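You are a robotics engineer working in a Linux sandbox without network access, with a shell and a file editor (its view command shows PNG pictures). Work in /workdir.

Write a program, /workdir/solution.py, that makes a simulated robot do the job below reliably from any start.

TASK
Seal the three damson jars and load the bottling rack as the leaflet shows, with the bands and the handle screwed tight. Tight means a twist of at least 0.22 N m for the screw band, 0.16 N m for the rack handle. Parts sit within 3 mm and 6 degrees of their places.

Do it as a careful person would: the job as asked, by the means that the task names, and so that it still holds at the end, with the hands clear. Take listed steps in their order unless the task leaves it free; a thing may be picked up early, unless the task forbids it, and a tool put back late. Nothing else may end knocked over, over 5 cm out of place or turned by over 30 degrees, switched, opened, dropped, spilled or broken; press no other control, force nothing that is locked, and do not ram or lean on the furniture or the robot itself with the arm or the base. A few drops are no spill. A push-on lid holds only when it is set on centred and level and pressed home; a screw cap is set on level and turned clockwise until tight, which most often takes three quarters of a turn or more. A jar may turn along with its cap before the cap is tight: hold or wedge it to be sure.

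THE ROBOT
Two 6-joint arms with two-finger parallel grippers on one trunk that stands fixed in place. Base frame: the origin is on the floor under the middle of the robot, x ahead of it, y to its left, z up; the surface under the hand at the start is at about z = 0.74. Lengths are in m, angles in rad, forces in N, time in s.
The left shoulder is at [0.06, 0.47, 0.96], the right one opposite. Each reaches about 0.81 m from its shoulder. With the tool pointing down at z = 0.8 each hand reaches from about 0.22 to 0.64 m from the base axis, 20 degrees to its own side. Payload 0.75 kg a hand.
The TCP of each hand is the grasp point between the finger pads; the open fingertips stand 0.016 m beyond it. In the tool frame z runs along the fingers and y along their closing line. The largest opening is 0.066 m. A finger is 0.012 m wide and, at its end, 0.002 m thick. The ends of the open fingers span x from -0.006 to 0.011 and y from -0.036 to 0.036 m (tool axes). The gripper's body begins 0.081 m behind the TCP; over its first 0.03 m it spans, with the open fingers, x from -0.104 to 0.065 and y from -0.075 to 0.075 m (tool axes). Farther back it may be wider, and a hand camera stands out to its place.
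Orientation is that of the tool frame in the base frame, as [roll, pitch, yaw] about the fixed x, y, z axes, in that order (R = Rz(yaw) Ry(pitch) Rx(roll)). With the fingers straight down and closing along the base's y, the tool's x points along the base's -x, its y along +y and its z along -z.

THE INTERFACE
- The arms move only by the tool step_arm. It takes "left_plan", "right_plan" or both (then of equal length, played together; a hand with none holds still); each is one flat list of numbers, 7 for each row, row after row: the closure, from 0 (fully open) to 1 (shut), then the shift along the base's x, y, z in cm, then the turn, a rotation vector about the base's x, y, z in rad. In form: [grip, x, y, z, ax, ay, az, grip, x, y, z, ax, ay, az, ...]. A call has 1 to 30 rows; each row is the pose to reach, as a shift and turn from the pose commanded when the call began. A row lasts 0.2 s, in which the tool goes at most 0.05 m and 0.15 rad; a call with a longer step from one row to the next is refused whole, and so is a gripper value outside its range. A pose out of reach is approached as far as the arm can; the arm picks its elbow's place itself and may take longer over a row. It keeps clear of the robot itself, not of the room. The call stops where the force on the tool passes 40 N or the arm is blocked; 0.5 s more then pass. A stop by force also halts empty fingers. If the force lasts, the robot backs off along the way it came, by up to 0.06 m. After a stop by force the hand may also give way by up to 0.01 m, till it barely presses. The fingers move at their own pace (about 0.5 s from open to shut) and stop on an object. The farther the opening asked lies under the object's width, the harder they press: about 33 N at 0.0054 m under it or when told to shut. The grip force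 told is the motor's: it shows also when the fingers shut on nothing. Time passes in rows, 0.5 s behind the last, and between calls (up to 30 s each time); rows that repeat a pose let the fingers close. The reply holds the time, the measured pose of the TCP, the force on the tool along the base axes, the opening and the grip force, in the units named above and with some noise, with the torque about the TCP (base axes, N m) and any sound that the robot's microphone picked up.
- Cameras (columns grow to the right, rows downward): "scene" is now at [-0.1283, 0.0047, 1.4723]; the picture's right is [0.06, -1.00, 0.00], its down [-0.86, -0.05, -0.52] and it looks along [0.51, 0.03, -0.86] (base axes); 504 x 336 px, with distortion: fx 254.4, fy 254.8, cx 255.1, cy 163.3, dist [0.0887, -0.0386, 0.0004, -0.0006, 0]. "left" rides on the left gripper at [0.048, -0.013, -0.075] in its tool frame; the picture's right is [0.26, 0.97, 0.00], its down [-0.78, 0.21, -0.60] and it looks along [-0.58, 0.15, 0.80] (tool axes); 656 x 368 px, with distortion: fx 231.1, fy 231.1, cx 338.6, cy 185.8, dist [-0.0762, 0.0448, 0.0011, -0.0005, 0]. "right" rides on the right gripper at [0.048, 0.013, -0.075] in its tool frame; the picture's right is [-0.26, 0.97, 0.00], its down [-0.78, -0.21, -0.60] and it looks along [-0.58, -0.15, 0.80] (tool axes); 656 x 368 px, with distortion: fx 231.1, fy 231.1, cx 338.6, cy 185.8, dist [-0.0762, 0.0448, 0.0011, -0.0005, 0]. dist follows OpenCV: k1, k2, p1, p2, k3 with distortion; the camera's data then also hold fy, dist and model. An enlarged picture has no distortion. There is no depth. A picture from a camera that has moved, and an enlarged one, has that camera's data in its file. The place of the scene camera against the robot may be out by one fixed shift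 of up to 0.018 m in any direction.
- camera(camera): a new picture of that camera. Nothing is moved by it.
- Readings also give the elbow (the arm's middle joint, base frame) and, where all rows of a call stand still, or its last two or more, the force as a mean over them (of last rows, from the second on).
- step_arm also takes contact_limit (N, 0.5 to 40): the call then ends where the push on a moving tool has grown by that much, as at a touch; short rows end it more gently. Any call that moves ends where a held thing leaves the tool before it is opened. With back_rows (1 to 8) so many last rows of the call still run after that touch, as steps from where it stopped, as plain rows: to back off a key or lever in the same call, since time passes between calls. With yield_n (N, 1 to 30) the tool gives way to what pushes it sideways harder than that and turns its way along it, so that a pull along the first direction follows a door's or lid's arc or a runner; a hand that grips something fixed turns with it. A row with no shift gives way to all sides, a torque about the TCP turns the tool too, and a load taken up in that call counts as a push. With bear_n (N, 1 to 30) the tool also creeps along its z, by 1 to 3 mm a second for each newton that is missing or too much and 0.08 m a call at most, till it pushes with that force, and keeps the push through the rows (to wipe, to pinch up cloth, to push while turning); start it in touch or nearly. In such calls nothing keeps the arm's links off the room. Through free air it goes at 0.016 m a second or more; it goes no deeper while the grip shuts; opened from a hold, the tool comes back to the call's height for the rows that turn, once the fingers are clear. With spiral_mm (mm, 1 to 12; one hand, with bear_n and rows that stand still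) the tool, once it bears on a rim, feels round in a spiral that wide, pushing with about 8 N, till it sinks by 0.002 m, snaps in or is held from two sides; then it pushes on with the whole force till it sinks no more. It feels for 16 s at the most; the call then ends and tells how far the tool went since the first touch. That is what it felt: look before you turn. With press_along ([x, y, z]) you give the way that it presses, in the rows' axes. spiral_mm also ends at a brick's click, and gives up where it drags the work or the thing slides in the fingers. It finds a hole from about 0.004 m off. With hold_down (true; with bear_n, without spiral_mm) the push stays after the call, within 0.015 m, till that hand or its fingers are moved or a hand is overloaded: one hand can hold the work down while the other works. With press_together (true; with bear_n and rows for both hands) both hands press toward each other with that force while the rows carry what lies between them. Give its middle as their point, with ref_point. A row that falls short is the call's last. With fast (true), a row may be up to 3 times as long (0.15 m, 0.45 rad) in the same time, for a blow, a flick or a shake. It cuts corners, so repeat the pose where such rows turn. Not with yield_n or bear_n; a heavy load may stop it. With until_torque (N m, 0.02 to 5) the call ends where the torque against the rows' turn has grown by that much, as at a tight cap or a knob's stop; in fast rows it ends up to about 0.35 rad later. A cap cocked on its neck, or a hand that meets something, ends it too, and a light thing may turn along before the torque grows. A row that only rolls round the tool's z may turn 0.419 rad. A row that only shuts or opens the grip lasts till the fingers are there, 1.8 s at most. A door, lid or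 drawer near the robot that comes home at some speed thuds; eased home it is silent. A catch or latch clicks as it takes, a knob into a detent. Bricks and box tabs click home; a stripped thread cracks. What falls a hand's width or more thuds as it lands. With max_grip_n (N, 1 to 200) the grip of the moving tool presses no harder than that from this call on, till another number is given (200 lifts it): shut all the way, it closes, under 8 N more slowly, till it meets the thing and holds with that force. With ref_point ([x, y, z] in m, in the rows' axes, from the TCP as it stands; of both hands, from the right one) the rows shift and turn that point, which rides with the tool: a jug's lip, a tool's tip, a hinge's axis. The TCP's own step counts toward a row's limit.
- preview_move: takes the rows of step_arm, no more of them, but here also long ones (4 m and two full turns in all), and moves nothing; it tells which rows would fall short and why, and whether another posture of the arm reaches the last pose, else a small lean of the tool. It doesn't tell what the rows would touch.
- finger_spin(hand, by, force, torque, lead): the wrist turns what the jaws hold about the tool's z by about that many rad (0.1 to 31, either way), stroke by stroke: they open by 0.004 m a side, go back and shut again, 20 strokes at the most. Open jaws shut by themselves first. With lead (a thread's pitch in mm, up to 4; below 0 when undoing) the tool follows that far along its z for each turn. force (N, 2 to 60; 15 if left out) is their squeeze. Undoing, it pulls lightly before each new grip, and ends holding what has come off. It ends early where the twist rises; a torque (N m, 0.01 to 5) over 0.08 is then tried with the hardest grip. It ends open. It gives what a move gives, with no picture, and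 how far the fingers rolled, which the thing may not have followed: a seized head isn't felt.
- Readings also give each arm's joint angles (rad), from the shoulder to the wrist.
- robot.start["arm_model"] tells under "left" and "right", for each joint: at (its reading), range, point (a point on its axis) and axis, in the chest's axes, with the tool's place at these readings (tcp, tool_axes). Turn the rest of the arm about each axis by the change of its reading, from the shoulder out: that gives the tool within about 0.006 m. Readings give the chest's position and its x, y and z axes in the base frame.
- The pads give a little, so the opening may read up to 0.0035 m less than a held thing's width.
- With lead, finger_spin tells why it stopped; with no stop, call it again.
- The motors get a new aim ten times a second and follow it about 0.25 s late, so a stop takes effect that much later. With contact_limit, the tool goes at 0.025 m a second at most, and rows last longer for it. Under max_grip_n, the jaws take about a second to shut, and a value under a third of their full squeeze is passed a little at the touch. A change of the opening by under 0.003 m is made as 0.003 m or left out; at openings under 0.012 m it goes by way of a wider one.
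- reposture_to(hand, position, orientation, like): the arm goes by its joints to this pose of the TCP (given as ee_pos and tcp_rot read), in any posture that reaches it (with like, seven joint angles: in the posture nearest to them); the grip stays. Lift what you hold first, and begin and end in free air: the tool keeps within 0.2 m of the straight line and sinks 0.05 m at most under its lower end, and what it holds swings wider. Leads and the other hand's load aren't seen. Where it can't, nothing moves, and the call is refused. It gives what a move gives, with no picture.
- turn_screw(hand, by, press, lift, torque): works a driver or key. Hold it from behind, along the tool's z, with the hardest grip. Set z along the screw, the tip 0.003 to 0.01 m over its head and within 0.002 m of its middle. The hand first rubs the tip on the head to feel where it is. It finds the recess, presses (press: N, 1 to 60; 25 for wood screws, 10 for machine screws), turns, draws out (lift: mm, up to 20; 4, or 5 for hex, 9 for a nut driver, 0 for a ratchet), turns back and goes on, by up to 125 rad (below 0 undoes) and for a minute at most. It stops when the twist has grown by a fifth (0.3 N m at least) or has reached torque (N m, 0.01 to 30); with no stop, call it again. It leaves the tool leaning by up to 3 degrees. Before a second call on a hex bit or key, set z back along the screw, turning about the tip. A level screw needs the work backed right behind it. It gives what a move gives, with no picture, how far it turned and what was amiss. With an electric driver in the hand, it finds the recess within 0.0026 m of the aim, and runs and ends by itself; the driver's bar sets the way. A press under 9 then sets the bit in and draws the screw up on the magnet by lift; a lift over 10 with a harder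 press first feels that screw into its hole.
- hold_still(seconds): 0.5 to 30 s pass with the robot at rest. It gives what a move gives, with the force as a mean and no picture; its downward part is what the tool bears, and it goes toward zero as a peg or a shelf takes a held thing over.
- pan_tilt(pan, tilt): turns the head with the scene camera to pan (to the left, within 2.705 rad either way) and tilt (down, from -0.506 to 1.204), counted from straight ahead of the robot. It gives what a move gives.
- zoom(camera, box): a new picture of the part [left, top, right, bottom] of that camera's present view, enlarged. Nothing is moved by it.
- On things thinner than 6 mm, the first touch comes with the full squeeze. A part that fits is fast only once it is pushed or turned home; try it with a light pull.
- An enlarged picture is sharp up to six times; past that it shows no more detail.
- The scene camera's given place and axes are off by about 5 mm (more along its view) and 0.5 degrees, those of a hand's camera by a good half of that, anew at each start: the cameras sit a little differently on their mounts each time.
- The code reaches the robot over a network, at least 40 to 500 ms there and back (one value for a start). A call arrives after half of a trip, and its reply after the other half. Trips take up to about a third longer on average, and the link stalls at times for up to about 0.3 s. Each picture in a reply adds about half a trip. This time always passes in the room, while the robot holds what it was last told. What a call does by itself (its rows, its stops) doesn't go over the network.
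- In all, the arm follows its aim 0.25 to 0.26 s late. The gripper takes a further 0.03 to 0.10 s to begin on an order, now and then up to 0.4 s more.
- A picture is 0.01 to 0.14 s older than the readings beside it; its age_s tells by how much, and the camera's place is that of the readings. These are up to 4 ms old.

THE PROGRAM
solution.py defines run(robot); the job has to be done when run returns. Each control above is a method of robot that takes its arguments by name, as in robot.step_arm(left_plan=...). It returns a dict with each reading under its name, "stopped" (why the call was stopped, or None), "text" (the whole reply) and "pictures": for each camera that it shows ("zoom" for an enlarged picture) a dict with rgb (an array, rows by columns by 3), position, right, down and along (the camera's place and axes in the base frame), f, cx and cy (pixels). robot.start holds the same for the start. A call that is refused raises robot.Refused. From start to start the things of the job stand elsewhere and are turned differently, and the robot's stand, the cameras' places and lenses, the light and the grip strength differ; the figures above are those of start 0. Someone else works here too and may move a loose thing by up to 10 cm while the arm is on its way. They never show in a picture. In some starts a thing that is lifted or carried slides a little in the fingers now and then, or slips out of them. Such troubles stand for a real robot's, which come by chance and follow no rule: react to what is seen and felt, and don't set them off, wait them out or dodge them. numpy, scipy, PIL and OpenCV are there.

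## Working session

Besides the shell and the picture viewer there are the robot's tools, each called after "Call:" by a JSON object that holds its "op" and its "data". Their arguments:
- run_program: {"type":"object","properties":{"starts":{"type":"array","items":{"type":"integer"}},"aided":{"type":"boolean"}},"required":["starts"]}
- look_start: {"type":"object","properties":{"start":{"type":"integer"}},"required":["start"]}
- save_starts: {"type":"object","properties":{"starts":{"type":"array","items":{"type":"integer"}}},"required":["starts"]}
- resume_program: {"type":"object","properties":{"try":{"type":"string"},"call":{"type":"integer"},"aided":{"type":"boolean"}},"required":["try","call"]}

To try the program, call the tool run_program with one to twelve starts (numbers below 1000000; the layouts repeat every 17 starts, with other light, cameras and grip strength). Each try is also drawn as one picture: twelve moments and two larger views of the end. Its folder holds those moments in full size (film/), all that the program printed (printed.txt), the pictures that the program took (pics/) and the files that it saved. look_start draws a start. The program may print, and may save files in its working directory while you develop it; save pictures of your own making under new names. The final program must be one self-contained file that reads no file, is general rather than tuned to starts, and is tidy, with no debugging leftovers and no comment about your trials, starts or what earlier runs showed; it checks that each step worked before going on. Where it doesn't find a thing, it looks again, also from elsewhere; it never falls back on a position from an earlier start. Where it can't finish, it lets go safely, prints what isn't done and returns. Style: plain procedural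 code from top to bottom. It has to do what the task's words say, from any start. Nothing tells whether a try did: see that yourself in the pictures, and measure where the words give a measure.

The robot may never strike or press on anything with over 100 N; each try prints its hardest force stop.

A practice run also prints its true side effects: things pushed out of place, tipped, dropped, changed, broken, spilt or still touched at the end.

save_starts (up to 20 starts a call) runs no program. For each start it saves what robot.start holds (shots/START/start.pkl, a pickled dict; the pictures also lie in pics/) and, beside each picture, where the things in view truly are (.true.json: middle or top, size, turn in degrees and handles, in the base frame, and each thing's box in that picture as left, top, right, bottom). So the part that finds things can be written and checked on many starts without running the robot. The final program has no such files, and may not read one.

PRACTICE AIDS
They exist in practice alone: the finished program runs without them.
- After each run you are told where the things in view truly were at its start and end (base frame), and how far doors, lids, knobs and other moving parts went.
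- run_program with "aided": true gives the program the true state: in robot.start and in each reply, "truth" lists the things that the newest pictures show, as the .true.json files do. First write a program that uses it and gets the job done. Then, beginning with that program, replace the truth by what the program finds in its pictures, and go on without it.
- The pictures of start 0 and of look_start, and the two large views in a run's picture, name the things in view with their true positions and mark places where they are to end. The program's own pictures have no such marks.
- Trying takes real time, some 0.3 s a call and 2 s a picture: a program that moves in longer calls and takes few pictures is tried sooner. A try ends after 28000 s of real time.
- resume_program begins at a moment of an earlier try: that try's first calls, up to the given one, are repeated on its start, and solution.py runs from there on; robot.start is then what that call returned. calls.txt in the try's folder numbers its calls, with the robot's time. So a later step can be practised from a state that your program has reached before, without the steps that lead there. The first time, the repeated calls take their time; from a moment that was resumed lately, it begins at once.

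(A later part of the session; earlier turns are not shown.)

```bash
cd /workdir && cat src/a_core.py src/d_motion.py
```

```text
"""Seal three damson jars and load the bottling rack as the leaflet shows."""
import itertools

import cv2
import numpy as np
from scipy.optimize import least_squares
from scipy.spatial.transform import Rotation

# ---------------------------------------------------------------- geometry

TABLE = 0.74
UP = np.array([0.0, 0.0, 1.0])
EYE = np.eye(3)
DOWN = np.diag([-1.0, 1.0, -1.0])


def norm(v):
    return float(np.linalg.norm(v))


def unit(v):
    return np.asarray(v, float) / max(norm(v), 1e-12)


def cross(a, b):
    return np.array([a[1] * b[2] - a[2] * b[1], a[2] * b[0] - a[0] * b[2], a[0] * b[1] - a[1] * b[0]])


def rx(a):
    c, s = np.cos(a), np.sin(a)
    return np.array([[1, 0, 0], [0, c, -s], [0, s, c]])


def ry(a):
    c, s = np.cos(a), np.sin(a)
    return np.array([[c, 0, s], [0, 1, 0], [-s, 0, c]])


def rz(a):
    c, s = np.cos(a), np.sin(a)
    return np.array([[c, -s, 0], [s, c, 0], [0, 0, 1]])


def turn(v):
    """The rotation matrix of a rotation vector."""
    return cv2.Rodrigues(np.asarray(v, float))[0]


def turn_of(R):
    """The rotation vector of a rotation matrix."""
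    return Rotation.from_matrix(R).as_rotvec()


def angle(a, b):
    return float(np.arctan2(norm(cross(a, b)), np.dot(a, b)))


def swing(a, b):
    """The smallest rotation that takes direction a to direction b."""
    axis = cross(a, b)
    if norm(axis) < 1e-9:
        axis = cross(a, [0.6, 0.7, 0.3])
    return turn(unit(axis) * angle(a, b))


def heading(a):
    return np.array([np.cos(a), np.sin(a), 0.0])


def compose(a, b):
    """Poses are (position, rotation) pairs; this is pose b, given in frame a, in a's own frame of reference."""
    return a[0] + a[1] @ b[0], a[1] @ b[1]


def invert(a):
    return -a[1].T @ a[0], a[1].T


def shifted(a, d):
    return a[0] + d, a[1]


# ---------------------------------------------------------------- the arms' kinematics

SIDE = {"left": -1, "right": 1}
OTHER = {"left": "right", "right": "left"}
SHOULDER = {hand: np.array([0.06, -0.47 * s, 0.96]) for hand, s in SIDE.items()}
UPPER_ARM = np.array([0.05955, 0.0, 0.3])
FOREARM = 0.3
WRIST_TO_TCP = 0.1997
LINK_TO_TOOL = np.array([[0, 0, 1.0], [0, 1, 0], [-1, 0, 0]])
# Joint ranges that are used: the elbow stays bent and the wrist stays away from its straight, singular posture.
JOINT_MIN = np.array([-1.2, -1.1, 0.42, -2.9, 0.28, -2.97])
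JOINT_MAX = np.array([1.7, 1.21, 2.9, 2.9, 2.12, 2.97])
OVERRUN = np.array([0.05, 0.01, 0.02, 0.05, 0.04, 0.05])  # how far a move that is under way may pass them
MAX_OPENING = 0.066

ARM = {}


def chain(hand, q):
    """The nominal tool pose at joint angles q, with the joints' axes and a point on each."""
    s, base = SIDE[hand], SHOULDER[hand]
    waist = rz(s * q[0])
    upper = waist @ ry(q[1])
    fore = upper @ ry(q[2] - np.pi / 2)
    rolled = fore @ rx(s * q[3])
    palm = rolled @ ry(q[4]) @ rx(s * q[5])
    elbow = base + upper @ UPPER_ARM
    wrist = elbow + FOREARM * fore[:, 0]
    axes = np.array([s * UP, waist[:, 1], waist[:, 1], s * fore[:, 0], rolled[:, 1], s * palm[:, 0]])
    points = np.array([base, base, elbow, wrist, wrist, wrist])
    return wrist + WRIST_TO_TCP * palm[:, 0], palm @ LINK_TO_TOOL, axes, points


def forward(hand, q):
    return chain(hand, q)[:2]


def inverse(hand, pose):
    """Joint angles for a nominal tool pose, or None where it is out of reach."""
    s, palm = SIDE[hand], pose[1] @ LINK_TO_TOOL.T
    w = pose[0] - WRIST_TO_TCP * palm[:, 0] - SHOULDER[hand]
    out, a, d = np.hypot(w[0], w[1]), norm(UPPER_ARM), norm(w)
    if not 0.05 < d < a + FOREARM - 1e-4:
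        return None
    kink = np.arctan2(UPPER_ARM[0], UPPER_ARM[2])
    waist = np.arctan2(w[1], w[0])
    lift = np.arctan2(out, w[2]) - np.arccos((a * a + d * d - FOREARM ** 2) / (2 * a * d)) - kink
    bend = np.pi - np.arccos((a * a + FOREARM ** 2 - d * d) / (2 * a * FOREARM)) + kink
    M = (rz(waist) @ ry(lift + bend - np.pi / 2)).T @ palm
    return np.array([s * waist, lift, bend, s * np.arctan2(M[1, 0], -M[2, 0]),
                     np.arccos(np.clip(M[0, 0], -1, 1)), s * np.arctan2(M[0, 1], M[0, 2])])


def gravity_levers(q):
    """How hard the arm's weight pulls on each joint, as a lever arm in m."""
    pitch = q[1] + q[2] - np.pi / 2
    upper = UPPER_ARM[0] * np.cos(q[1]) + UPPER_ARM[2] * np.sin(q[1])
    palm = 0.03 * (np.cos(pitch) * np.cos(q[4]) - np.sin(pitch) * np.cos(q[3]) * np.sin(q[4]))
    fore = 0.52 * FOREARM * np.cos(pitch) + palm
    twist = -0.03 * np.cos(pitch) * np.sin(q[3]) * np.sin(q[4])
    nod = 0.03 * (np.cos(pitch) * np.cos(q[3]) * np.cos(q[4]) - np.sin(pitch) * np.sin(q[4]))
    return np.array([0.0, 0.83 * upper + fore, fore, twist, nod, 0.0])


# An arm's errors: joint zeros (6), bending under its weight (6), base shift and turn (6), camera shift and turn (6).
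ERROR_SPREAD = np.array([0.02, 0.02, 0.02, 0.03, 0.03, 0.04, 1e-6, 0.03, 0.06, 0.1, 0.1, 1e-6,
                         0.008, 0.008, 0.008, 0.01, 0.01, 0.01, 0.004, 0.004, 0.004, 0.008, 0.008, 0.008])


def camera_pose(hand, q, errors=None):
    """Where a hand's camera truly is when its arm reads q."""
    e = ARM[hand]["errors"] if errors is None else errors
    p, R = forward(hand, q + e[:6] + e[6:12] * gravity_levers(q))
    B = turn(e[15:18])
    flange = SHOULDER[hand] + e[12:15] + B @ (p - SHOULDER[hand]), B @ R
    mount = ARM[hand]["mount"]
    return compose(flange, (mount[0] + e[18:21], turn(e[21:24]) @ mount[1]))


def tool_pose(hand, q=None):
    """Where the fingers truly are when the arm reads q (by default: now)."""
    return compose(camera_pose(hand, ARM[hand]["q"] if q is None else q), ARM[hand]["fingers"])


def joints_for(hand, pose, margin=0.0):
    """The readings at which the fingers truly have this pose, or None where the arm cannot take it."""
    e, mount = ARM[hand]["errors"], ARM[hand]["mount"]
    camera = compose(pose, invert(ARM[hand]["fingers"]))
    p, R = compose(camera, invert((mount[0] + e[18:21], turn(e[21:24]) @ mount[1])))
    B = turn(-e[15:18])
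    q = inverse(hand, (SHOULDER[hand] + B @ (p - SHOULDER[hand] - e[12:15]), B @ R))
    if q is None:
        return None
    q = q - e[:6]
    q = q - e[6:12] * gravity_levers(q)
    q[5] = (q[5] + np.pi) % (2 * np.pi) - np.pi
    return q if (q > JOINT_MIN + margin).all() and (q < JOINT_MAX - margin).all() else None




# ---------------------------------------------------------------- moving the arms

WORLD = {"parts": [], "boxes": {}, "mishaps": [], "strictness": 1.0}
# The joints are springs with friction: N m per rad, and the sag and half dead band in rad (per m of gravity lever).
STIFFNESS = np.array([43.0, 265.0, 227.0, 10.6, 37.1, 10.4])
SAG = np.array([0.0, 0.076, 0.04, 0.45, 0.45, 0.0])
DEAD_BAND = np.array([0.002, 0.008, 0.0065, 0.003, 0.0045, 0.003])
BAND_PER_SAG = np.array([0.0, 0.53, 0.4, 0.0, 0.0, 0.0])
SHOULDER_LAG = 0.075  # further behind its command than this, the shoulder has no torque left to lift the arm
EASY_LOAD, HARD_LOAD = 0.032, 0.035  # the shoulder's sag at which it lifts with ease, and at which it may not lift at all
JOINT_SCATTER = np.array([0.0013, 0.0018, 0.0027, 0.0025, 0.0025, 0.0022])
FAR_OFF = np.array([0.025] * 3 + [0.12] * 3)  # m and rad by which a free tool never misses its goal
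NO_PUSH = np.zeros(6)


def read_pose(reply, hand):
    return np.array(reply[hand + "_ee_pos"]), Rotation.from_euler("xyz", reply[hand + "_tcp_rot"]).as_matrix()


def take_readings(reply):
    """Note the jaws' openings and the joint angles; these come in coarse steps, so the tool's pose refines them."""
    for hand, arm in ARM.items():
        if hand + "_ee_pos" in reply:
            rough, weights = np.delete(reply[hand + "_joint angles"], 2), np.array([6, 6, 6, 0.6, 0.6, 0.6])
            (p, R), (p0, R0) = read_pose(reply, hand), forward(hand, rough)
            J, miss = weights[:, None] * jacobian(hand, rough), weights * np.r_[p - p0, turn_of(R @ R0.T)]
            arm["q"] = rough + np.linalg.solve(J.T @ J + np.eye(6), J.T @ miss)
            arm["width"] = reply[hand + "_gripper_width"]


def order(name, **arguments):
    try:
        reply = getattr(WORLD["robot"], name)(**arguments)
    except WORLD["robot"].Refused as refusal:
        raise RuntimeError(f"{name} was refused: {refusal}") from None
    take_readings(reply)
    return reply


def jacobian(hand, q, point=(0.0, 0.0, 0.0)):
    """How a point of the tool shifts, and the tool turns, with each joint."""
    p, R, axes, points = chain(hand, q)
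    return np.vstack([np.cross(axes, p + R @ point - points).T, axes.T])


def aim_for(hand, q, way, push=NO_PUSH):
    """The command that leaves the readings at q, each joint coming its way (1, -1, 0), while the tool exerts push."""
    arm = ARM[hand]
    sag = SAG * gravity_levers(q) - jacobian(hand, q).T @ (push + np.r_[0, 0, arm["weight"], 0, 0, 0]) / STIFFNESS
    return q - sag - arm["sag"] + way * (DEAD_BAND + BAND_PER_SAG * np.abs(sag) + arm["band"])


def shoulder_load(hand, q, weight):
    """How far (rad) the shoulder sags under the arm and a weight (N) in the hand."""
    return SAG[1] * gravity_levers(q)[1] + weight * norm((forward(hand, q)[0] - SHOULDER[hand])[:2]) / STIFFNESS[1]


def send(hand, aims, **options):
    """Command joint angles one after the other, a row each; steps too long for a row are divided."""
    arm, poses, last = ARM[hand], [], ARM[hand]["aim"]
    for aim in aims:
        a, b = forward(hand, last), forward(hand, aim)
        n = int(max(norm(b[0] - a[0]) / 0.042, norm(turn_of(b[1] @ a[1].T)) / 0.135)) + 1
        poses += [last + (aim - last) * (i + 1) / n for i in range(n)]
        last = aim
    while poses:
        start, plan = forward(hand, arm["aim"]), []
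        for aim in poses[:30]:
            p, R = forward(hand, aim)
            plan += [arm["closure"], *(100 * (p - start[0])), *turn_of(R @ start[1].T)]
        reply = order("step_arm", **{hand + "_plan": [float(x) for x in plan]}, **options)
        arm["aim"], poses = poses[:30][-1], poses[30:]
        trouble = reply["stopped"] or any("out of reach" in key for key in reply)
        if trouble:
            arm["aim"], arm["lost"] = aim_for(hand, arm["q"], 0), True
            raise RuntimeError(f"the {hand} arm was stopped: {reply['stopped'] or 'out of reach'}")
    return reply


def recover_command(hand):
    """After a stop the arm's command is not known; give it an absolute one where it stands."""
    arm = ARM[hand]
    aim = aim_for(hand, np.clip(arm["q"], JOINT_MIN, JOINT_MAX), 0)
    p, R = forward(hand, aim)
    order("reposture_to", hand=hand, position=p.tolist(), orientation=Rotation.from_matrix(R).as_euler("xyz").tolist(),
          like=np.insert(aim, 2, 0.0).tolist())
    arm["aim"], arm["lost"] = aim, False


def drive(hand, path, push=NO_PUSH, free=True, **options):
    """Lead the readings through the joint angles of path. In free air, the miss teaches the arm's sag and friction."""
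    arm = ARM[hand]
    at, way, run, aims = arm["q"].copy(), np.zeros(6), np.zeros(6), []
    for q in path:
        step = np.where(np.abs(q - at) > 0.0005, q - at, 0)
        run = np.where(step * run < 0, 0, run) + step
        way = np.sign(run)
        if not aims:
            aims.append(aim_for(hand, at, 0.8 * way, push))
        spare = SHOULDER_LAG - (at - aim_for(hand, at, -1, push))[1]
        rows = int(max(0.0, -step[1]) / max(0.006, 1.4 * spare)) + 1
        aims += [aim_for(hand, at + step * (i + 1) / rows, way, push) for i in range(rows)]
        at = at + step
    reply = send(hand, aims + [aims[-1], aim_for(hand, at, 0, push)], **options)
    if free and (np.abs(jacobian(hand, at) @ (arm["q"] - at)) > FAR_OFF).any():
        arm["lost"] = True
        raise RuntimeError(f"the {hand} arm has not got where it was sent")
    if free:
        miss = np.clip(arm["q"] - at, -0.01, 0.01) * (np.abs(run) > 0.004)
        arm["sag"] = np.clip(arm["sag"] + 0.2 * miss, -0.015, 0.015)
        arm["band"] = np.clip(arm["band"] - 0.1 * way * miss, -0.5 * DEAD_BAND, DEAD_BAND)
    return reply


def reachable(hand, pose):
    """Joint angles for a pose; where that is just out of reach, the tool leans a little, its wrist towards the shoulder."""
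    hinge = unit(cross(pose[1][:, 2], pose[0] - SHOULDER[hand]))
    for lean in (0.0, 0.012, 0.025, 0.04, 0.06, 0.09):
        q = joints_for(hand, (pose[0], turn(lean * hinge) @ pose[1]), -OVERRUN)
        if q is not None:
            return q
    raise RuntimeError(f"the {hand} arm cannot reach there")


def between(a, b, share):
    """The pose this share of the way from a to b."""
    return a[0] + share * (b[0] - a[0]), turn(share * turn_of(b[1] @ a[1].T)) @ a[1]


def line_to(hand, pose, step):
    """Joint angles along the straight way from the fingers' present pose."""
    start = tool_pose(hand)
    n = int(max(norm(pose[0] - start[0]) / step, norm(turn_of(pose[1] @ start[1].T)) / 0.1)) + 1
    path = [joints_for(hand, between(start, pose, (i + 1) / n)) for i in range(n - 1)]
    return [q for q in path if q is not None] + [reachable(hand, pose)]


def glide(hand, pose, step=0.012, **options):
    return drive(hand, line_to(hand, pose, step), **options)


def settle(hand, pose, point, slack, tries=6, up=UP):
    """Bring a point of the tool to within slack (m along x, y and up, and rad) of its place in pose.

    Every joint that moves adds its own scatter, so each try moves those that give it the best chance.
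    """
    goal, scale = pose[0] + pose[1] @ point, np.diag(1 / np.r_[slack, slack[3], 3 * slack[3]])
    scale[:2, 2] = -up[:2] / slack[:2]
    for attempt in range(tries + 1):
        q, now = ARM[hand]["q"], tool_pose(hand)
        miss = scale @ np.r_[goal - now[0] - now[1] @ point, turn_of(pose[1] @ now[1].T)]
        if norm(miss) < 1 + 0.7 * attempt / tries or attempt == tries:
            return norm(miss)
        J, choices = scale @ jacobian(hand, q, point), []
        for pick in range(1, 64):
            used = np.array([pick >> j & 1 for j in range(6)], bool)
            step = np.zeros(6)
            step[used] = np.linalg.solve(J[:, used].T @ J[:, used] + 100 * np.eye(used.sum()), J[:, used].T @ miss)
            rest, spread = miss - J @ step, (J * used * JOINT_SCATTER ** 2) @ J.T + 0.3 * np.eye(6)
            choices.append((rest @ np.linalg.solve(spread, rest) + np.linalg.slogdet(spread)[1], step))
        drive(hand, [q + min(choices, key=lambda choice: choice[0])[1]])


def set_jaws(hand, width, force=200):
    """Open the jaws to a width, or with width 0 shut them with no more than this force; gives the opening."""
    ARM[hand]["closure"] = float(np.clip(1 - width / MAX_OPENING, 0, 1))
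    send(hand, [ARM[hand]["aim"]] * (3 if width else 5), max_grip_n=force)
    return ARM[hand]["width"]


def start_arms(robot):
    WORLD["robot"] = robot
    for hand in SIDE:
        lens = read_view(robot.start["pictures"][hand])
        mount = compose(invert(read_pose(robot.start, hand)), lens["pose"])
        ARM[hand] = {"lens": lens, "mount": mount, "fingers": invert(mount), "errors": np.zeros(24), "closure": 0.0,
                     "sag": np.zeros(6), "band": np.zeros(6), "weight": 0.0, "lost": True, "held": None}
    take_readings(robot.start)
    for hand in SIDE:
        recover_command(hand)
```

```bash
cd /workdir && cat src/i_hands.py src/k_main.py
```

```text
# ---------------------------------------------------------------- taking and setting down

SQUEEZE = {"ring": 12, "lid": 25}
LEAST_FIT = {"jar": 0.33, "ring": 0.45, "lid": 0.45, "band": 0.45, "held band": 0.63, "handle": 0.55, "thermometer": 0.42,
             "rack": 0.55}


def covers_of(part):
    """All parts but this one, where they now are."""
    return [(other["kind"], compose(tool_pose(other["hand"]), other["grip"]) if other.get("hand") else other["pose"])
            for other in WORLD["parts"] if other is not part]


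def best_of(fits):
    return max(fits, key=lambda fit: fit["good"])


def refit(view, part, search, spread, reach=0.001, sway=0.0):
    """Find a part again near where it is thought to be; tells whether it is there.

    With sway (rad), it is also tried leaning by that much. A jar shows many rims, and its fit may settle on the wrong ones.
    """
    kind, pose, covers = part["kind"], part["pose"], covers_of(part)
    fit = align([view], [(kind, pose)], spread, search, covers, reach)
    if kind == "jar" and search > 0.003 and fit["good"] < 0.5:
        starts = [shifted(pose, d) for d in lattice(0, 0, [-2, 2, 4])]
        fit = best_of([fit] + [align([view], [(kind, start)], spread, search, covers) for start in starts])
        starts = [shifted(fit["pose"], d) for d in lattice(*3 * [[-2.5, 0, 2.5]])]
        fit = best_of(align([view], [(kind, start)], [0.002] * 6, 0.0, covers) for start in starts)
    if sway and fit["good"] < 0.8:
        leaning = polish([view], kind, pose, search, sway, covers)
        fit = leaning if leaning["good"] > fit["good"] + 0.1 and leaning["count"] > 0.6 * fit["count"] else fit
    if fit["good"] < LEAST_FIT[kind] or fit["count"] < 40:
        return False
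    part["pose"] = plumbed(kind, fit["pose"])
    return True


def see_rack(view):
    """Find the rack again, and with it all that it holds; tells whether it is seen."""
    rack = WORLD["rack"]
    before, rack["pose"] = rack["pose"], levelled(rack["pose"])
    if refit(view, rack, 0.012, [0.004, 0.004, 0.0015, 0.004, 0.004, 0.02], 0.0007):
        move_rack(rack["pose"])
        return True
    rack["pose"] = before
    return False


def in_sight(hand, q, kind, pose, near, reach=0.05):
    """The share of a part's edges within reach of a point that a hand's camera would see at readings q."""
    arm = ARM[hand]
    view = dict(arm["lens"], pose=camera_pose(hand, q), tool=tool_pose(hand, q))
    mask_fingers(view, arm["width"])
    held = [(arm["held"]["kind"], compose(view["tool"], arm["held"]["grip"]))] if arm["held"] else []
    covers = [other for other in others_than() if other[1] is not pose]
    every, (P, pixels, _) = seen_edges(view, kind, pose)[0], seen_edges(view, kind, pose, held + covers)
    seen = P[in_view(view, pixels, 12)]
    return (np.linalg.norm(seen - near, axis=1) < reach).sum() / ((np.linalg.norm(every - near, axis=1) < reach).sum() + 1)


def look_from(hand, tool, rises, part, near, reach=0.05):
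    """Take the tool over a pose, by one of the rises, to where its camera has the best view of a part near a point."""
    spheres, choices, steps = tool_spheres(hand), [], np.linspace(-1.2e3, 1.2e3, 7) * reach
    for offset in lattice(steps, steps, 1e3 * np.array(rises)):
        q = joints_for(hand, shifted(tool, offset), 0.02)
        room = gap(arm_spheres(hand, q, spheres), (), 0.016) if q is not None and norm(offset[:2]) < 1.3 * reach else 0
        if room > 0.008:
            steep = unit(camera_pose(hand, q)[0] - near)[2]
            choices.append((in_sight(hand, q, part["kind"], part["pose"], near, reach) + 0.5 * min(steep, 0.85)
                            - 0.1 * norm(offset) / reach - 0.05 * posture_cost(q) + 15 * room, q))
    if not choices:
        raise RuntimeError(f"the {hand} arm cannot get over the {part['kind']}")
    travel(hand, max(choices, key=lambda choice: choice[0])[1])


def stance(hand, pose, grip, skip, rise=0.02):
    tool = best_stance(hand, pose, grip, skip, rise)[1]
    if tool is None:
        raise RuntimeError(f"the {hand} hand has no room there")
    return tool


def facing(pose, grip, tool):
    """The tool pose for this grip on a part that is turned most nearly like tool."""
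    R = pose[1].T @ tool[1] @ grip["pose"][1]
    return tool_at(pose, grip, np.arctan2(R[1, 0] - R[0, 1], R[0, 0] + R[1, 1]))


def holds(hand, grip):
    """Whether the jaws have stopped at the width of this grip."""
    return max(0.0015, grip["width"] - 0.005) < ARM[hand]["width"] < grip["width"] + 0.003


def close_in(hand, tool, pad):
    """Bring the open jaws straight in from close by; gives how far off they end, in units of what is to be expected."""
    settle(hand, shifted(tool, 0.02 * way_out(tool)), pad, [0.0015, 0.0015, 0.003, 0.03], 3)
    glide(hand, shifted(tool, 0.002 * UP), 0.005, free=False)
    return settle(hand, tool, pad, [0.0015, 0.0015, 0.001, 0.03], 5)


def reach_round(hand, part, grip, tool):
    """Look at a part from close by and bring the open jaws round it, the tool being turned about like tool."""
    kind = part["kind"]
    sway = 0.06 if kind in TILTS or part["pose"][1][2, 2] < 0.998 else 0.01
    spread = [0.01, 0.01, 0.004 if part.get("done") else 0.002, sway, sway, sway]
    park(OTHER[hand])
    set_jaws(hand, grip["opening"])
    for tolerance in (4, 8):
        for distance, search in ((0.06, 0.02), (0.022, 0.004)):
            q = joints_for(hand, shifted(tool, distance * way_out(tool)))
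            travel(hand, reachable(hand, shifted(tool, 0.035 * way_out(tool))) if q is None else q)
            if not refit(hand_view(hand, surroundings(kind, part["pose"], search + 0.003)), part, search, spread):
                forget(part)
                raise RuntimeError(f"the {kind} is not where it was")
            tool = facing(part["pose"], grip, tool)
        if close_in(hand, tool, grip["pad"]) < tolerance:
            return
        glide(hand, shifted(tool, 0.03 * way_out(tool)), 0.007, free=False)
    raise RuntimeError(f"the fingers do not get round the {kind}")


def grasp(hand, part, grip, tool, force):
    """Shut the jaws on a part; gives the tool's pose just before they shut. The grip counts as a mishap till all is well."""
    WORLD["mishaps"].append((part["kind"], hand, grip["number"]))
    reach_round(hand, part, grip, tool)
    tool = tool_pose(hand)
    set_jaws(hand, 0, force)
    if not holds(hand, grip):
        raise RuntimeError(f"the jaws have missed the {part['kind']}")
    return tool


def lift(hand):
    """Raise the held part straight up till it is free of what it was in or round."""
    arm = ARM[hand]
    kind, pose = arm["held"]["kind"], compose(tool_pose(hand), arm["held"]["grip"])
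    points = np.vstack([carried(other[1], part_spheres(other[0])) for other in others_than()])[:, :3]
    near = points[np.linalg.norm((points - middle(kind, pose))[:, :2], axis=1) < RADIUS[kind] + 0.005]
    height = max(0.04, near[:, 2].max(initial=0) - TABLE - headroom(carried(pose, part_spheres(kind))) + 0.015)
    drive(hand, [raised(hand, arm["q"], z) for z in np.r_[0.003, 0.008, np.arange(0.015, height, 0.012), height]])


def take(hand, part, grip):
    """Grip a part; the jaws have centred it between them."""
    arm, kind = ARM[hand], part["kind"]
    tool = grasp(hand, part, grip, stance(hand, part["pose"], grip, [part]), SQUEEZE.get(kind, 200))
    p, R = compose(invert(tool), part["pose"])
    centre = p + R[:, 2] * ((grip["pad"] - p) @ R[:, 2])
    square = swing(R[:, 2], R[:, 2] * [1, 0, 1])
    part["grip"] = centre * [1, 0, 1] + grip["pose"][0] * [0, 1, 0] + square @ (p - centre), square @ R
    part["hold"], part["hand"], arm["held"], arm["weight"] = grip, hand, part, WEIGHT[kind]


def see_foot(view):
    """Learn from a close picture of a long part's foot how it has swung between the fingers."""
    part = ARM[view["hand"]]["held"]
    kind, pose, covers = part["kind"], compose(view["tool"], part["grip"]), covers_of(part)
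    pad = view["tool"][0] + view["tool"][1] @ part["hold"]["pad"]
    fit = refine(lambda motion: [(view, None) + seen_edges(view, kind, moved(pose, pad, motion), covers)],
                 pad, [0.0001] * 3 + [0.01] * 3, np.zeros(6), 0.0008)
    part["grip"] = compose(invert(view["tool"]), moved(pose, pad, fit["motion"]))


def see_held(view):
    """Learn how the held part has slid, and swung about the jaws' closing line; tells whether it is seen."""
    part, (p, R) = ARM[view["hand"]]["held"], view["tool"]
    kind, pose, covers = part["kind"].replace("band", "held band"), compose(view["tool"], part["grip"]), covers_of(part)
    if kind == "jar":
        best = align([view], [(kind, pose)], [0.001] * 3 + [0.02] * 3, 0.0, covers)
    else:
        best = {"good": -1.0}
        for swung in (0.0, 0.15, -0.15, 0.3, -0.3, 0.45, -0.45):
            trial = moved(pose, p + R @ part["hold"]["pad"], np.r_[0, 0, 0, swung * R[:, 1]])
            fit = align([view], [(kind, trial)], [0.003] * 3 + [0.06] * 3, 0.007, covers, 0.002)
            best = fit if fit["good"] > best["good"] + 0.07 else best
            if best["good"] > max(0.65, LEAST_FIT[kind] + 0.07):
                break
    seen = best["good"] > LEAST_FIT[kind] and best["count"] >= 40
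    part["pose"] = best["pose"] if seen else pose
    part["grip"] = compose(invert(view["tool"]), part["pose"])
    return seen


def check_grip(hand, points=(), needed=True):
    """See how the part lies in the fingers, in a picture that also shows the points; gives that picture."""
    part = ARM[hand]["held"]
    view = hand_view(hand, np.vstack([surroundings(part["kind"], compose(tool_pose(hand), part["grip"]), 0.01), *points]))
    if not holds(hand, part["hold"]):
        raise RuntimeError(f"the {part['kind']} has slipped")
    if not see_held(view) and needed and part["kind"] != "jar":
        raise RuntimeError(f"the {part['kind']} is not in the fingers as it was")
    return view


def tool_for(hand, pose, like, skip):
    """The tool pose, turned about like this one if it can be, that brings the held part to a pose; or None."""
    part = ARM[hand]["held"]
    grip = dict(part["hold"], pose=part["grip"])
    tool = facing(pose, grip, like)
    if joints_for(hand, tool, 0.01) is not None and angle(tool[1][:, 2], like[1][:, 2]) < 0.15:
        return tool
    return best_stance(hand, pose, grip, skip)[1]


def height_over(hand, pose):
    return compose(tool_pose(hand), ARM[hand]["held"]["grip"])[0][2] - pose[0][2]


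def let_go(hand, opening):
    """Stop pressing, open the jaws and draw them away."""
    arm, tool = ARM[hand], tool_pose(hand)
    if arm["held"]:
        arm["held"].update(pose=compose(tool, arm["held"]["grip"]), hand=None)
    arm["held"], arm["weight"] = None, 0.0
    drive(hand, [arm["q"]], free=False)
    set_jaws(hand, opening)
    glide(hand, shifted(tool, 0.035 * way_out(tool)), 0.007)


def way_down(hand, tool):
    """How far the tool can sink till the held part meets the table or the gripper's body comes close to it."""
    part, body = ARM[hand]["held"], hand_spheres(MAX_OPENING)
    return min(headroom(carried(compose(tool, part["grip"]), part_spheres(part["kind"]))),
               headroom(carried(tool, body[body[:, 3] > 0])) - 0.003)


def release(hand):
    """Lower the held part the last bit on to the table, let go and see how it has come to rest."""
    part, tool = ARM[hand]["held"], tool_pose(hand)
    glide(hand, shifted(tool, -(way_down(hand, tool) + 0.001) * UP), 0.002, free=False)
    let_go(hand, part["hold"]["opening"])
    view = hand_view(hand, surroundings(part["kind"], part["pose"], 0.02))
    if not refit(view, part, 0.006, [0.005] * 3 + [0.08] * 3) and not inspect(part):
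        forget(part)
        raise RuntimeError(f"the {part['kind']} has not stayed where it was put")


def put_down(hand, pose):
    """Lay the held part on the table."""
    part = ARM[hand]["held"]
    tool = stance(hand, pose, part["hold"], [part])
    travel(hand, raised(hand, reachable(hand, tool), 0.05))
    check_grip(hand, needed=False)
    tool = tool_for(hand, pose, tool, [part]) or tool
    glide(hand, shifted(tool, (0.008 - way_down(hand, tool)) * UP))
    release(hand)


def draw_in(hand):
    """Draw a part that is too heavy to lift at this reach towards the shoulder and leave it there; tells whether it did."""
    arm, tool, spheres, ways = ARM[hand], tool_pose(hand), tool_spheres(hand), []

    def load(q):
        return max(EASY_LOAD, shoulder_load(hand, q, arm["weight"]))

    if load(arm["q"]) < HARD_LOAD:
        return False
    room = min(0.008, gap(arm_spheres(hand, arm["q"], spheres)) - 0.0005)
    for veer in (0.0, 0.3, -0.3, 0.6, -0.6, 0.9, -0.9):
        way, inward = [arm["q"]], rz(veer) @ unit((SHOULDER[hand] - tool[0]) * [1, 1, 0])
        while load(way[-1]) > EASY_LOAD and len(way) < 60:
            q = joints_for(hand, shifted(tool, 0.002 * len(way) * inward + 0.004 * UP))
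            if q is None or gap(arm_spheres(hand, q, spheres)) < room:
                break
            way.append(q)
        ways.append(way)
    way = min(ways, key=lambda way: load(way[-1]))
    if len(way) < 10:
        return False
    drive(hand, way[1:], free=False)
    release(hand)
    return True


def back_off():
    """After something went wrong: get the hands clear, keeping hold of what is still in them."""
    for hand, arm in ARM.items():
        if arm["held"] and not holds(hand, arm["held"]["hold"]):
            forget(arm["held"])
            arm["held"], arm["weight"] = None, 0.0
        if not arm["held"] and arm["closure"] == 1:
            set_jaws(hand, arm["width"] + 0.012)
        if arm["lost"]:
            recover_command(hand)
        height = tool_pose(hand)[0][2] - TABLE
        if arm["held"] and height < 0.26:
            lift(hand)
        elif height < 0.2:
            drive(hand, [raised(hand, arm["q"], z) for z in (0.01, 0.025, 0.045)])


# ---------------------------------------------------------------- the job

MOST_FAILURES = 10
TROUBLE = (RuntimeError, ValueError)


def empty_hands():
    """Put down what the hands hold; where a grip leaves no room for that, the part is let go just over the table."""
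    for hand, arm in ARM.items():
        part = arm["held"]
        if part:
            poses = [(shifted(pose, z * UP), 1e3 * z) for pose in resting_poses(part) for z in (0.0, 0.012, 0.024)]
            put_down(hand, min(poses, key=lambda pair: best_stance(hand, pair[0], part["hold"], [part])[0] + pair[1])[0])


def slack(kind):
    """The parts of this kind that are in their places but still have to be screwed tight."""
    return [part for part in WORLD["parts"] if part["kind"] == kind in TIGHT and part.get("done") and not part.get("tight")]


def make_move(kind):
    """Bring a part of this kind, or one that is in its way, one move further."""
    part, (hand, number), goal = next_move(kind)
    take(hand, part, grips(part["kind"])[number])
    if not draw_in(hand):
        lift(hand)
        (put_in if isinstance(goal, int) else put_down)(hand, goal)
    WORLD["mishaps"].pop()


def take_stock(kind, wary):
    """Empty the hands and see where everything is, parts of this kind in the rack included."""
    back_off()
    empty_hands()
    if "head error" not in WORLD:
        get_bearings()
    adopt(survey(wary), kind)
    search_table(wary)


def load(kind):
    """Put all parts of a kind in their places; after a failure, look at everything anew and go on."""
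    failures, in_doubt = 0, missing(kind)
    for _ in range(50):
        if not slack(kind) and not open_places(kind):
            return
        try:
            if in_doubt:
                take_stock(kind, "table" in WORLD)
                in_doubt = False
            elif slack(kind):
                screw(slack(kind)[0])
            else:
                make_move(kind)
        except TROUBLE as trouble:
            failures, in_doubt = failures + 1, True
            if failures > MOST_FAILURES:
                raise
            print(f"Trying again: {trouble}.")
    raise RuntimeError(f"the {kind} does not get to its place")


def finish_safely():
    """Put down what is still held and take the hands out of the way."""
    for _ in range(4):
        try:
            back_off()
            empty_hands()
            for hand in SIDE:
                park(hand)
            return
        except TROUBLE as trouble:
            print(f"While clearing up: {trouble}.")


def run(robot):
    to_do = list(STEPS)
    try:
        start_arms(robot)
        order("pan_tilt", pan=0.08, tilt=0.9)
        while to_do:
            load(to_do[0])
            to_do.pop(0)
    except TROUBLE as trouble:
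        print(f"Giving up: {trouble}. Not done: {', '.join(to_do)}.")
    finish_safely()
```

```bash
cd /workdir && cat src/c_vision.py
```

```text
# ---------------------------------------------------------------- the parts' shapes

def tube(r_out, z0, z1, edges="tbw", r_in=0.0, x=0.0, y=0.0):
    """A tube or cylinder, sizes in mm. Edges that show: t(op) and b(ottom) rims, T and B inner rims, w(all).

    A g among them marks glass, which hides only glass.
    """
    return (x / 1e3, y / 1e3, r_in / 1e3, r_out / 1e3, z0 / 1e3, z1 / 1e3, edges)


CUPS = [0.0662 * heading(np.pi / 2 + k * 2 * np.pi / 3) for k in range(3)]
SHAPE = {
    "rack": [tube(104.6, 0, 4, "t"), tube(13.8, 4, 20, "tw"), tube(3, 20, 34, "tw")]
    + [tube(34.4, 4, 26, "tTw", 31.3, 1e3 * c[0], 1e3 * c[1]) for c in CUPS],
    "jar": [tube(30, 0, 64, "bwg"), tube(26, 64, 84, "g"), tube(20.2, 84, 92, "g"), tube(27.3, 3, 63, "w"),
            tube(23, 63, 81, "")],
    "ring": [tube(26, 0, 2.4, "tbTBw", 21)],
    "lid": [tube(26, 0, 9.2)],
    "band": [tube(29.6, 0, 3.6, "bB", 28), tube(29.35, 3.6, 22.9, "tw", 28), tube(28.4, 21.6, 23.7, "TB", 20)],
    "handle": [tube(13.3, 0, 3.9, "tbBw", 3.3), tube(7.5, 3.9, 95.2, "w"), tube(16.95, 95.2, 135, "tbTw", 4.1)],
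    "thermometer": [tube(0.3, 0, 2, "b"), tube(1.3, 2, 4, ""), tube(2.5, 4, 85, "w"), tube(21, 85, 98)],
}
# Between the fingers, a band's wall mirrors them and loses its colour; there it is known by all of its edges instead.
SHAPE["held band"] = SHAPE["band"][:2] + [tube(28.4, 21.6, 23.7, "tTB", 20)]
# Arcs that show on a jar's glass top: radius, height, from and to which angle off the viewer, darker inside (1) or out.
JAR_ARCS = [(20.0, 84.3, 0, 50, -1), (23.2, 80.7, 0, 150, 1), (26.7, 78.0, 0, 90, 1), (26.4, 80.4, 0, 30, -1),
            (25.9, 83.9, 30, 180, 1), (20.0, 91.9, 70, 180, 1), (20.6, 84.0, 135, 180, 1), (29.3, 65.3, 60, 115, 1)]
HEIGHT = {kind: max(t[5] for t in tubes) for kind, tubes in SHAPE.items()}
RADIUS = {kind: max(t[3] for t in tubes) for kind, tubes in SHAPE.items()}
SIZE = {kind: np.hypot(HEIGHT[kind], RADIUS[kind]) for kind in SHAPE}
# Parts that stand out by their colour are found by their outline in this mix of the log red, green and blue.
TINT = {"ring": np.array([1.0, -1.0, 0.0]), "band": np.array([0.4, 0.6, -1.0]), "jar": np.array([-0.5, -0.4, -0.3])}


def middle(kind, pose):
    return pose[0] + pose[1][:, 2] * HEIGHT[kind] / 2


def opaque(kind):
    return [t for t in SHAPE[kind] if "g" not in t[6]]


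def hidden(eye, points, tubes, slack=0.0003):
    """Which of the points lie behind one of the tubes, seen from eye (all in the tubes' frame)."""
    ray, out = points - eye, np.zeros(len(points), bool)
    a = ray[:, 0] ** 2 + ray[:, 1] ** 2 + 1e-18
    dz = np.where(np.abs(ray[:, 2]) < 1e-9, 1e-9, ray[:, 2])
    for x, y, r_in, r_out, z0, z1, _ in tubes:
        ox, oy = eye[0] - x, eye[1] - y
        b, c = ray[:, 0] * ox + ray[:, 1] * oy, ox * ox + oy * oy
        t0, t1 = (z0 + slack - eye[2]) / dz, (z1 - slack - eye[2]) / dz
        square = b * b - a * (c - (r_out - slack) ** 2)
        root = np.sqrt(np.maximum(square, 0))
        enter = np.maximum(np.maximum(np.minimum(t0, t1), 0), (-b - root) / a)
        leave = np.minimum(np.minimum(np.maximum(t0, t1), 1), (-b + root) / a)
        hit = (square > 0) & (enter < leave)
        if r_in > 0:
            square = b * b - a * (c - (r_in + slack) ** 2)
            root = np.sqrt(np.maximum(square, 0))
            hit &= ~((square > 0) & ((-b - root) / a <= enter) & ((-b + root) / a >= leave))
        out |= hit
    return out


def outline(kind, pose, eye, step):
    """Points on the part's visible edges, a step apart, with their tangents and outward directions."""
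    eye, layers = pose[1].T @ (eye - pose[0]), {}
    for x, y, r_in, r_out, z0, z1, edges in SHAPE[kind]:
        found = layers.setdefault("g" in edges, [np.zeros((0, 9))])
        for mark, r, z, cap, wall in (("t", r_out, z1, 1, 1), ("b", r_out, z0, -1, 1),
                                      ("T", r_in, z1, 1, -1), ("B", r_in, z0, -1, -1)):
            if mark in edges:
                a = np.linspace(0, 2 * np.pi, max(8, int(2 * np.pi * r / step)), endpoint=False)
                radial = np.stack([np.cos(a), np.sin(a), 0 * a], 1)
                P = [x, y, z] + r * radial
                rim = np.hstack([P, radial[:, [1, 0, 2]] * [-1, 1, 0], wall * radial + cap * UP])
                if kind in TINT:
                    rim = rim[cap * (eye[2] - z) * wall * ((eye - P) * radial).sum(1) < 0]
                found.append(rim)
        off = np.hypot(eye[0] - x, eye[1] - y)
        if "w" in edges and off > r_out:
            n = max(1, int((z1 - z0) / step))
            heights = np.outer(z0 + (z1 - z0) * (np.arange(n) + 0.5) / n, UP)
            for sign in (-1, 1):
                radial = heading(np.arctan2(eye[1] - y, eye[0] - x) + sign * np.arccos(r_out / off))
                found.append(np.hstack([[x, y, 0] + r_out * radial + heights, np.tile(np.r_[UP, radial], (n, 1))]))
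    layers = {glass: np.vstack(found) for glass, found in layers.items()}
    found = [P[~hidden(eye, P[:, :3], SHAPE[kind] if glass else opaque(kind))] for glass, P in layers.items()]
    for r, z, start, end, sign in JAR_ARCS if kind == "jar" else ():
        a = np.arange(np.radians(start), np.radians(end), 700 * step / r) + 350 * step / r
        a = np.arctan2(eye[1], eye[0]) + np.r_[a, -a]
        radial = np.stack([np.cos(a), np.sin(a), 0 * a], 1)
        found.append(np.hstack([(r * radial + z * UP) / 1e3, radial[:, [1, 0, 2]] * [-1, 1, 0], sign * radial]))
    found = np.vstack(found)
    return pose[0] + found[:, :3] @ pose[1].T, found[:, 3:6] @ pose[1].T, found[:, 6:] @ pose[1].T


# ---------------------------------------------------------------- pictures

def project(view, points):
    X = (np.asarray(points) - view["pose"][0]) @ view["pose"][1]
    depth = np.maximum(X[..., 2], 1e-3)
    x, y = X[..., 0] / depth, X[..., 1] / depth
    if view["dist"] is not None:
        k1, k2, p1, p2, k3 = view["dist"]
        r2 = np.minimum(x * x + y * y, 4.0)
        k = 1 + r2 * (k1 + r2 * (k2 + r2 * k3))
        x, y = x * k + 2 * p1 * x * y + p2 * (r2 + 2 * x * x), y * k + p1 * (r2 + 2 * y * y) + 2 * p2 * x * y
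    return np.stack([view["cx"] + view["fx"] * x, view["cy"] + view["fy"] * y], -1)


def read_view(picture):
    """A picture with its camera's data as read; "log" is its smoothed logarithm, "mask" what is not to be used."""
    u, _, vt = np.linalg.svd(np.stack([picture["right"], picture["down"], picture["along"]], 1))
    rgb = np.asarray(picture["rgb"])
    return {"rgb": rgb, "log": cv2.GaussianBlur(np.log(rgb.astype(np.float32) + 20), (0, 0), 0.8),
            "pose": (np.array(picture["position"], float), u @ vt), "mask": np.zeros(rgb.shape[:2], bool),
            "fx": picture["f"], "fy": picture.get("fy", picture["f"]), "cx": picture["cx"], "cy": picture["cy"],
            "dist": picture.get("dist")}


def in_view(view, pixels, border=3):
    rows, cols = view["mask"].shape
    u, v = pixels[..., 0], pixels[..., 1]
    inside = (u > border) & (u < cols - 1 - border) & (v > border) & (v < rows - 1 - border)
    inside[inside] = ~view["mask"][v[inside].astype(int), u[inside].astype(int)]
    return inside


def pixel_size(view, point):
    """The length in m that one pixel covers at a point."""
    return max(0.03, (point - view["pose"][0]) @ view["pose"][1][:, 2]) / view["fx"]


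def sample(image, pixels):
    pixels = pixels.astype(np.float32)
    return cv2.remap(image, pixels[..., 0], pixels[..., 1], cv2.INTER_LINEAR, borderMode=cv2.BORDER_REPLICATE)


def image_edges(view, P, tangent, outward):
    """Pixels of edge points, and the edges' outward normals in the picture."""
    p = project(view, P)
    along = project(view, P + 1e-4 * tangent) - p
    n = along[:, ::-1] * [1, -1] / (np.linalg.norm(along, axis=1)[:, None] + 1e-12)
    n *= np.where(((project(view, P + 1e-4 * outward) - p) * n).sum(1) < 0, -1, 1)[:, None]
    return p, n


def seen_edges(view, kind, pose, covers=(), spacing=5.0):
    """A part's edge points that no other part (covers: kind and pose) hides, with their pixels and normals."""
    eye = view["pose"][0]
    P, tangent, outward = outline(kind, pose, eye, max(spacing * pixel_size(view, pose[0]), 0.0008))
    keep = (P - eye) @ view["pose"][1][:, 2] > 0.02
    for other, (p, R) in covers:
        keep &= ~hidden(R.T @ (eye - p), (P - p) @ R, opaque(other), -0.0003)
    return (P[keep],) + image_edges(view, P[keep], tangent[keep], outward[keep])


def nearest_edges(view, tint, p, n, reach):
    """For each pixel, the offset along its normal to the best edge within about reach pixels, and that edge's weight."""
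    step = max(0.5, reach / 6)
    s = np.arange(-np.ceil(2 * reach / step) - 2, np.ceil(2 * reach / step) + 2.5) * step
    line = p[:, None] + s[:, None] * n[:, None]
    side = (n[:, ::-1] * [1, -1])[:, None]
    profile = sum(sample(view["log"], line + k * side) for k in (-1.2, 0, 1.2)) / 3
    rise = (profile[:, 2:] - profile[:, :-2]) / min(2 * step, 2.5)
    g = np.linalg.norm(rise, axis=2) if tint is None else np.maximum(-rise @ tint, 0) * 1.5
    peaks = (g[:, 1:-1] > g[:, :-2]) & (g[:, 1:-1] >= g[:, 2:])
    score = np.sqrt(np.minimum(g[:, 1:-1], 0.3)) * peaks * np.exp(-0.5 * (s[2:-2] / reach) ** 2)
    i, rows = score.argmax(1) + 1, np.arange(len(g))
    a, b, c = g[rows, i - 1], g[rows, i], g[rows, i + 1]
    real = score.max(1) > 0
    offset = s[i + 1] + step * 0.5 * (a - c) / np.minimum(a - 2 * b + c, -1e-9) * real
    return offset, np.clip((b - 0.012) / 0.05, 0, 1) * real


def edge_field(view, tint, blur):
    """Two images that tell each pixel's edge direction, weighted by how distinct the edge is."""
    key = (None if tint is None else tuple(tint), round(blur, 1))
    if key not in view:
        for old in [old for old in view if isinstance(old, tuple)][:-3]:
            del view[old]
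        image = view["log"] if tint is None else (view["log"] @ tint.astype(np.float32))[..., None]
        gy, gx = np.gradient(image, axis=(0, 1))
        xx, yy, xy = (gx * gx).sum(2), (gy * gy).sum(2), (gx * gy).sum(2)
        if tint is None:
            shading = sum(np.square(cv2.GaussianBlur(g, (0, 0), 3)).sum(2) for g in (gx, gy))
            field = np.dstack([xx - yy, 2 * xy]) / (xx + yy + 3 * shading + 0.04 ** 2)[..., None]
        else:
            field = -np.dstack([gx, gy]) / np.sqrt(xx + yy + 0.08 ** 2)[..., None]
        field[view["mask"]] = 0
        field[[0, -1]] = field[:, [0, -1]] = 0
        view[key] = cv2.GaussianBlur(field.astype(np.float32), (0, 0), blur)
    return view[key]


def edge_match(view, tint, pixels, n, blur):
    """How well edges with normals n lie on the picture's edges, summed, for each row of their pixels."""
    if tint is None:
        n = np.stack([n[:, 0] ** 2 - n[:, 1] ** 2, 2 * n[:, 0] * n[:, 1]], 1)
    return np.einsum("spk,pk->s", sample(edge_field(view, tint, blur), pixels), n)


def moved(pose, centre, motion):
    """The pose after a motion: a shift and a rotation vector about centre."""
    R = turn(motion[3:])
    return centre + motion[:3] + R @ (pose[0] - centre), R @ pose[1]


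def match_shifts(view, parts, shifts, stride, covers, spacing=8.0):
    """How well the parts' edges lie on the picture's after each of the shifts, which are a stride (pixels) apart."""
    score, count = np.zeros(len(shifts)), 1
    for i, (kind, pose) in enumerate(parts):
        P, p, n = seen_edges(view, kind, pose, list(covers) + parts[:i] + parts[i + 1:], spacing)
        if len(p):
            flow = (project(view, P + 1e-3 * EYE[:, None]) - p).reshape(3, -1) / 1e-3
            score += edge_match(view, TINT.get(kind), p + (shifts @ flow).reshape(len(shifts), -1, 2), n, 0.6 * stride)
            count += len(p)
    return score / count


def slide(view, parts, centre, spread, motion, reach, depth, covers, rolls):
    """Search a grid around motion, reach across the line of sight and depth along it, for the best matches of edges."""
    size, (eye, axes), now = pixel_size(view, centre), view["pose"], centre + motion[:3]
    stride = max(0.7, reach / size / 11)
    steps = np.arange(-np.ceil(reach / size / stride), np.ceil(reach / size / stride) + 1) * stride
    ray, freedom = unit(now - eye), np.diag(np.square(spread[:3]))
    to_pixels = (project(view, now + 1e-3 * EYE) - project(view, now)).T / 1e-3
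    across = freedom @ to_pixels.T @ np.linalg.inv(to_pixels @ freedom @ to_pixels.T)
    depths = np.linspace(-depth, depth, 5) if depth > 2 * stride * size else [0.0]
    grid = np.stack(np.meshgrid(steps, steps, depths), -1).reshape(-1, 3) @ np.vstack([across.T, ray])
    peaks = []
    for roll in rolls:
        trial = np.r_[motion[:3], turn_of(turn(roll * (UP if spread[3] < spread[5] else ray)) @ turn(motion[3:]))]
        score = match_shifts(view, [(kind, moved(pose, centre, trial)) for kind, pose in parts], grid, stride, covers)
        score *= np.exp(-0.01 * np.square((motion[:3] + grid) / spread[:3]).sum(1))
        for _ in range(3):
            i = score.argmax()
            peaks.append((score[i], trial + np.r_[grid[i], 0, 0, 0]))
            apart = grid - grid[i]
            score[np.linalg.norm(apart - 0.8 * np.outer(apart @ ray, ray), axis=1) < 2.2 * stride * size] = -1
    peaks.sort(key=lambda peak: -peak[0])
    return [motion for score, motion in peaks[:4] if score >= min(0.7 * peaks[0][0], peaks[0][0])]


def refine(edges_at, centre, spread, motion, reach):
    """Least squares for the motion that lays edges on the pictures'.

    edges_at(motion) lists (view, tint, points, pixels, normals); spread is the prior's (3 m, 3 rad); reach is in m.
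    """
    prior, motion = np.diag(1 / np.square(spread)), np.array(motion, float)
    fit = {"motion": motion, "good": 0.0, "count": 0, "info": 0 * prior}
    for wide in list(reach * 0.75 ** np.arange(max(2, int(np.log(reach / 0.0002) / 0.29)))) + [0]:
        rows = []
        for view, tint, P, p, n in edges_at(motion):
            keep = in_view(view, p)
            if keep.any():
                P, p, n, size = P[keep], p[keep], n[keep], pixel_size(view, centre)
                floor = max(1.0, 0.0003 / size)
                width = max(floor, wide / size)
                offset, weight = nearest_edges(view, tint, p, n, width)
                J = np.stack([((project(view, P + 1e-4 * d) - p) * n).sum(1) for d in EYE], 1) / 1e-4
                J = np.hstack([J, np.cross(P - centre - motion[:3], J)])
                rows.append(np.column_stack([J / width, offset / width, weight, np.full(len(P), width / floor)]))
        if not rows:
            return fit
        rows = np.vstack(rows)
        J, offset, weight, step = rows[:, :6], rows[:, 6], rows[:, 7], np.zeros(6)
        trust = min(1.0, 60 / len(rows)) / 0.4 ** 2
        for _ in range(4):
            w = trust * weight / (1 + ((offset - J @ step) / 0.5) ** 2)
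            info = (J * w[:, None]).T @ J
            step = np.linalg.solve(info + prior, J.T @ (w * offset) - prior @ motion)
        motion = np.r_[motion[:3] + step[:3], turn_of(turn(step[3:]) @ turn(motion[3:]))]
        good = float(np.mean((np.abs(offset - J @ step) * rows[:, 8] < 0.9) * np.minimum(1, 2 * weight)))
        fit = {"motion": motion, "good": good, "count": len(rows), "info": info}
    return fit


def align(views, parts, spread, search=0.0, covers=(), reach=0.001, roll=0.0):
    """Fit parts (kind and pose), moving as one body, to the views; fit["pose"] is that of the first part.

    They may be off by search (m) and roll (rad) as a whole, and after that their edges by reach (m).
    """
    centre = middle(*parts[0])

    def edges_at(motion):
        now = [(k, moved(pose, centre, motion)) for k, pose in parts]
        return [(view, TINT.get(k)) + seen_edges(view, k, pose, list(covers) + now[:i] + now[i + 1:])
                for view in views for i, (k, pose) in enumerate(now)]

    starts, spread, rolls = [np.zeros(6)], np.array(spread), np.linspace(-roll, roll, 5 if roll else 1)
    if search:
        depth = min(0.016, 2 / norm(unit(centre - views[0]["pose"][0]) / spread[:3]))
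        starts = [slide(views[0], parts, centre, spread, rough, 0.3 * search, 0.6 * depth, covers, 0.3 * rolls)[0]
                  for rough in slide(views[0], parts, centre, spread, starts[0], search, depth, covers, rolls)]
    fit = max((refine(edges_at, centre, spread, start, max(reach, search / 25)) for start in starts),
              key=lambda fit: fit["good"] * fit["count"] ** 0.3 - 0.02 * norm(fit["motion"] / spread) ** 2)
    fit["pose"], fit["centre"] = moved(parts[0][1], centre, fit["motion"]), centre + fit["motion"][:3]
    return fit
```

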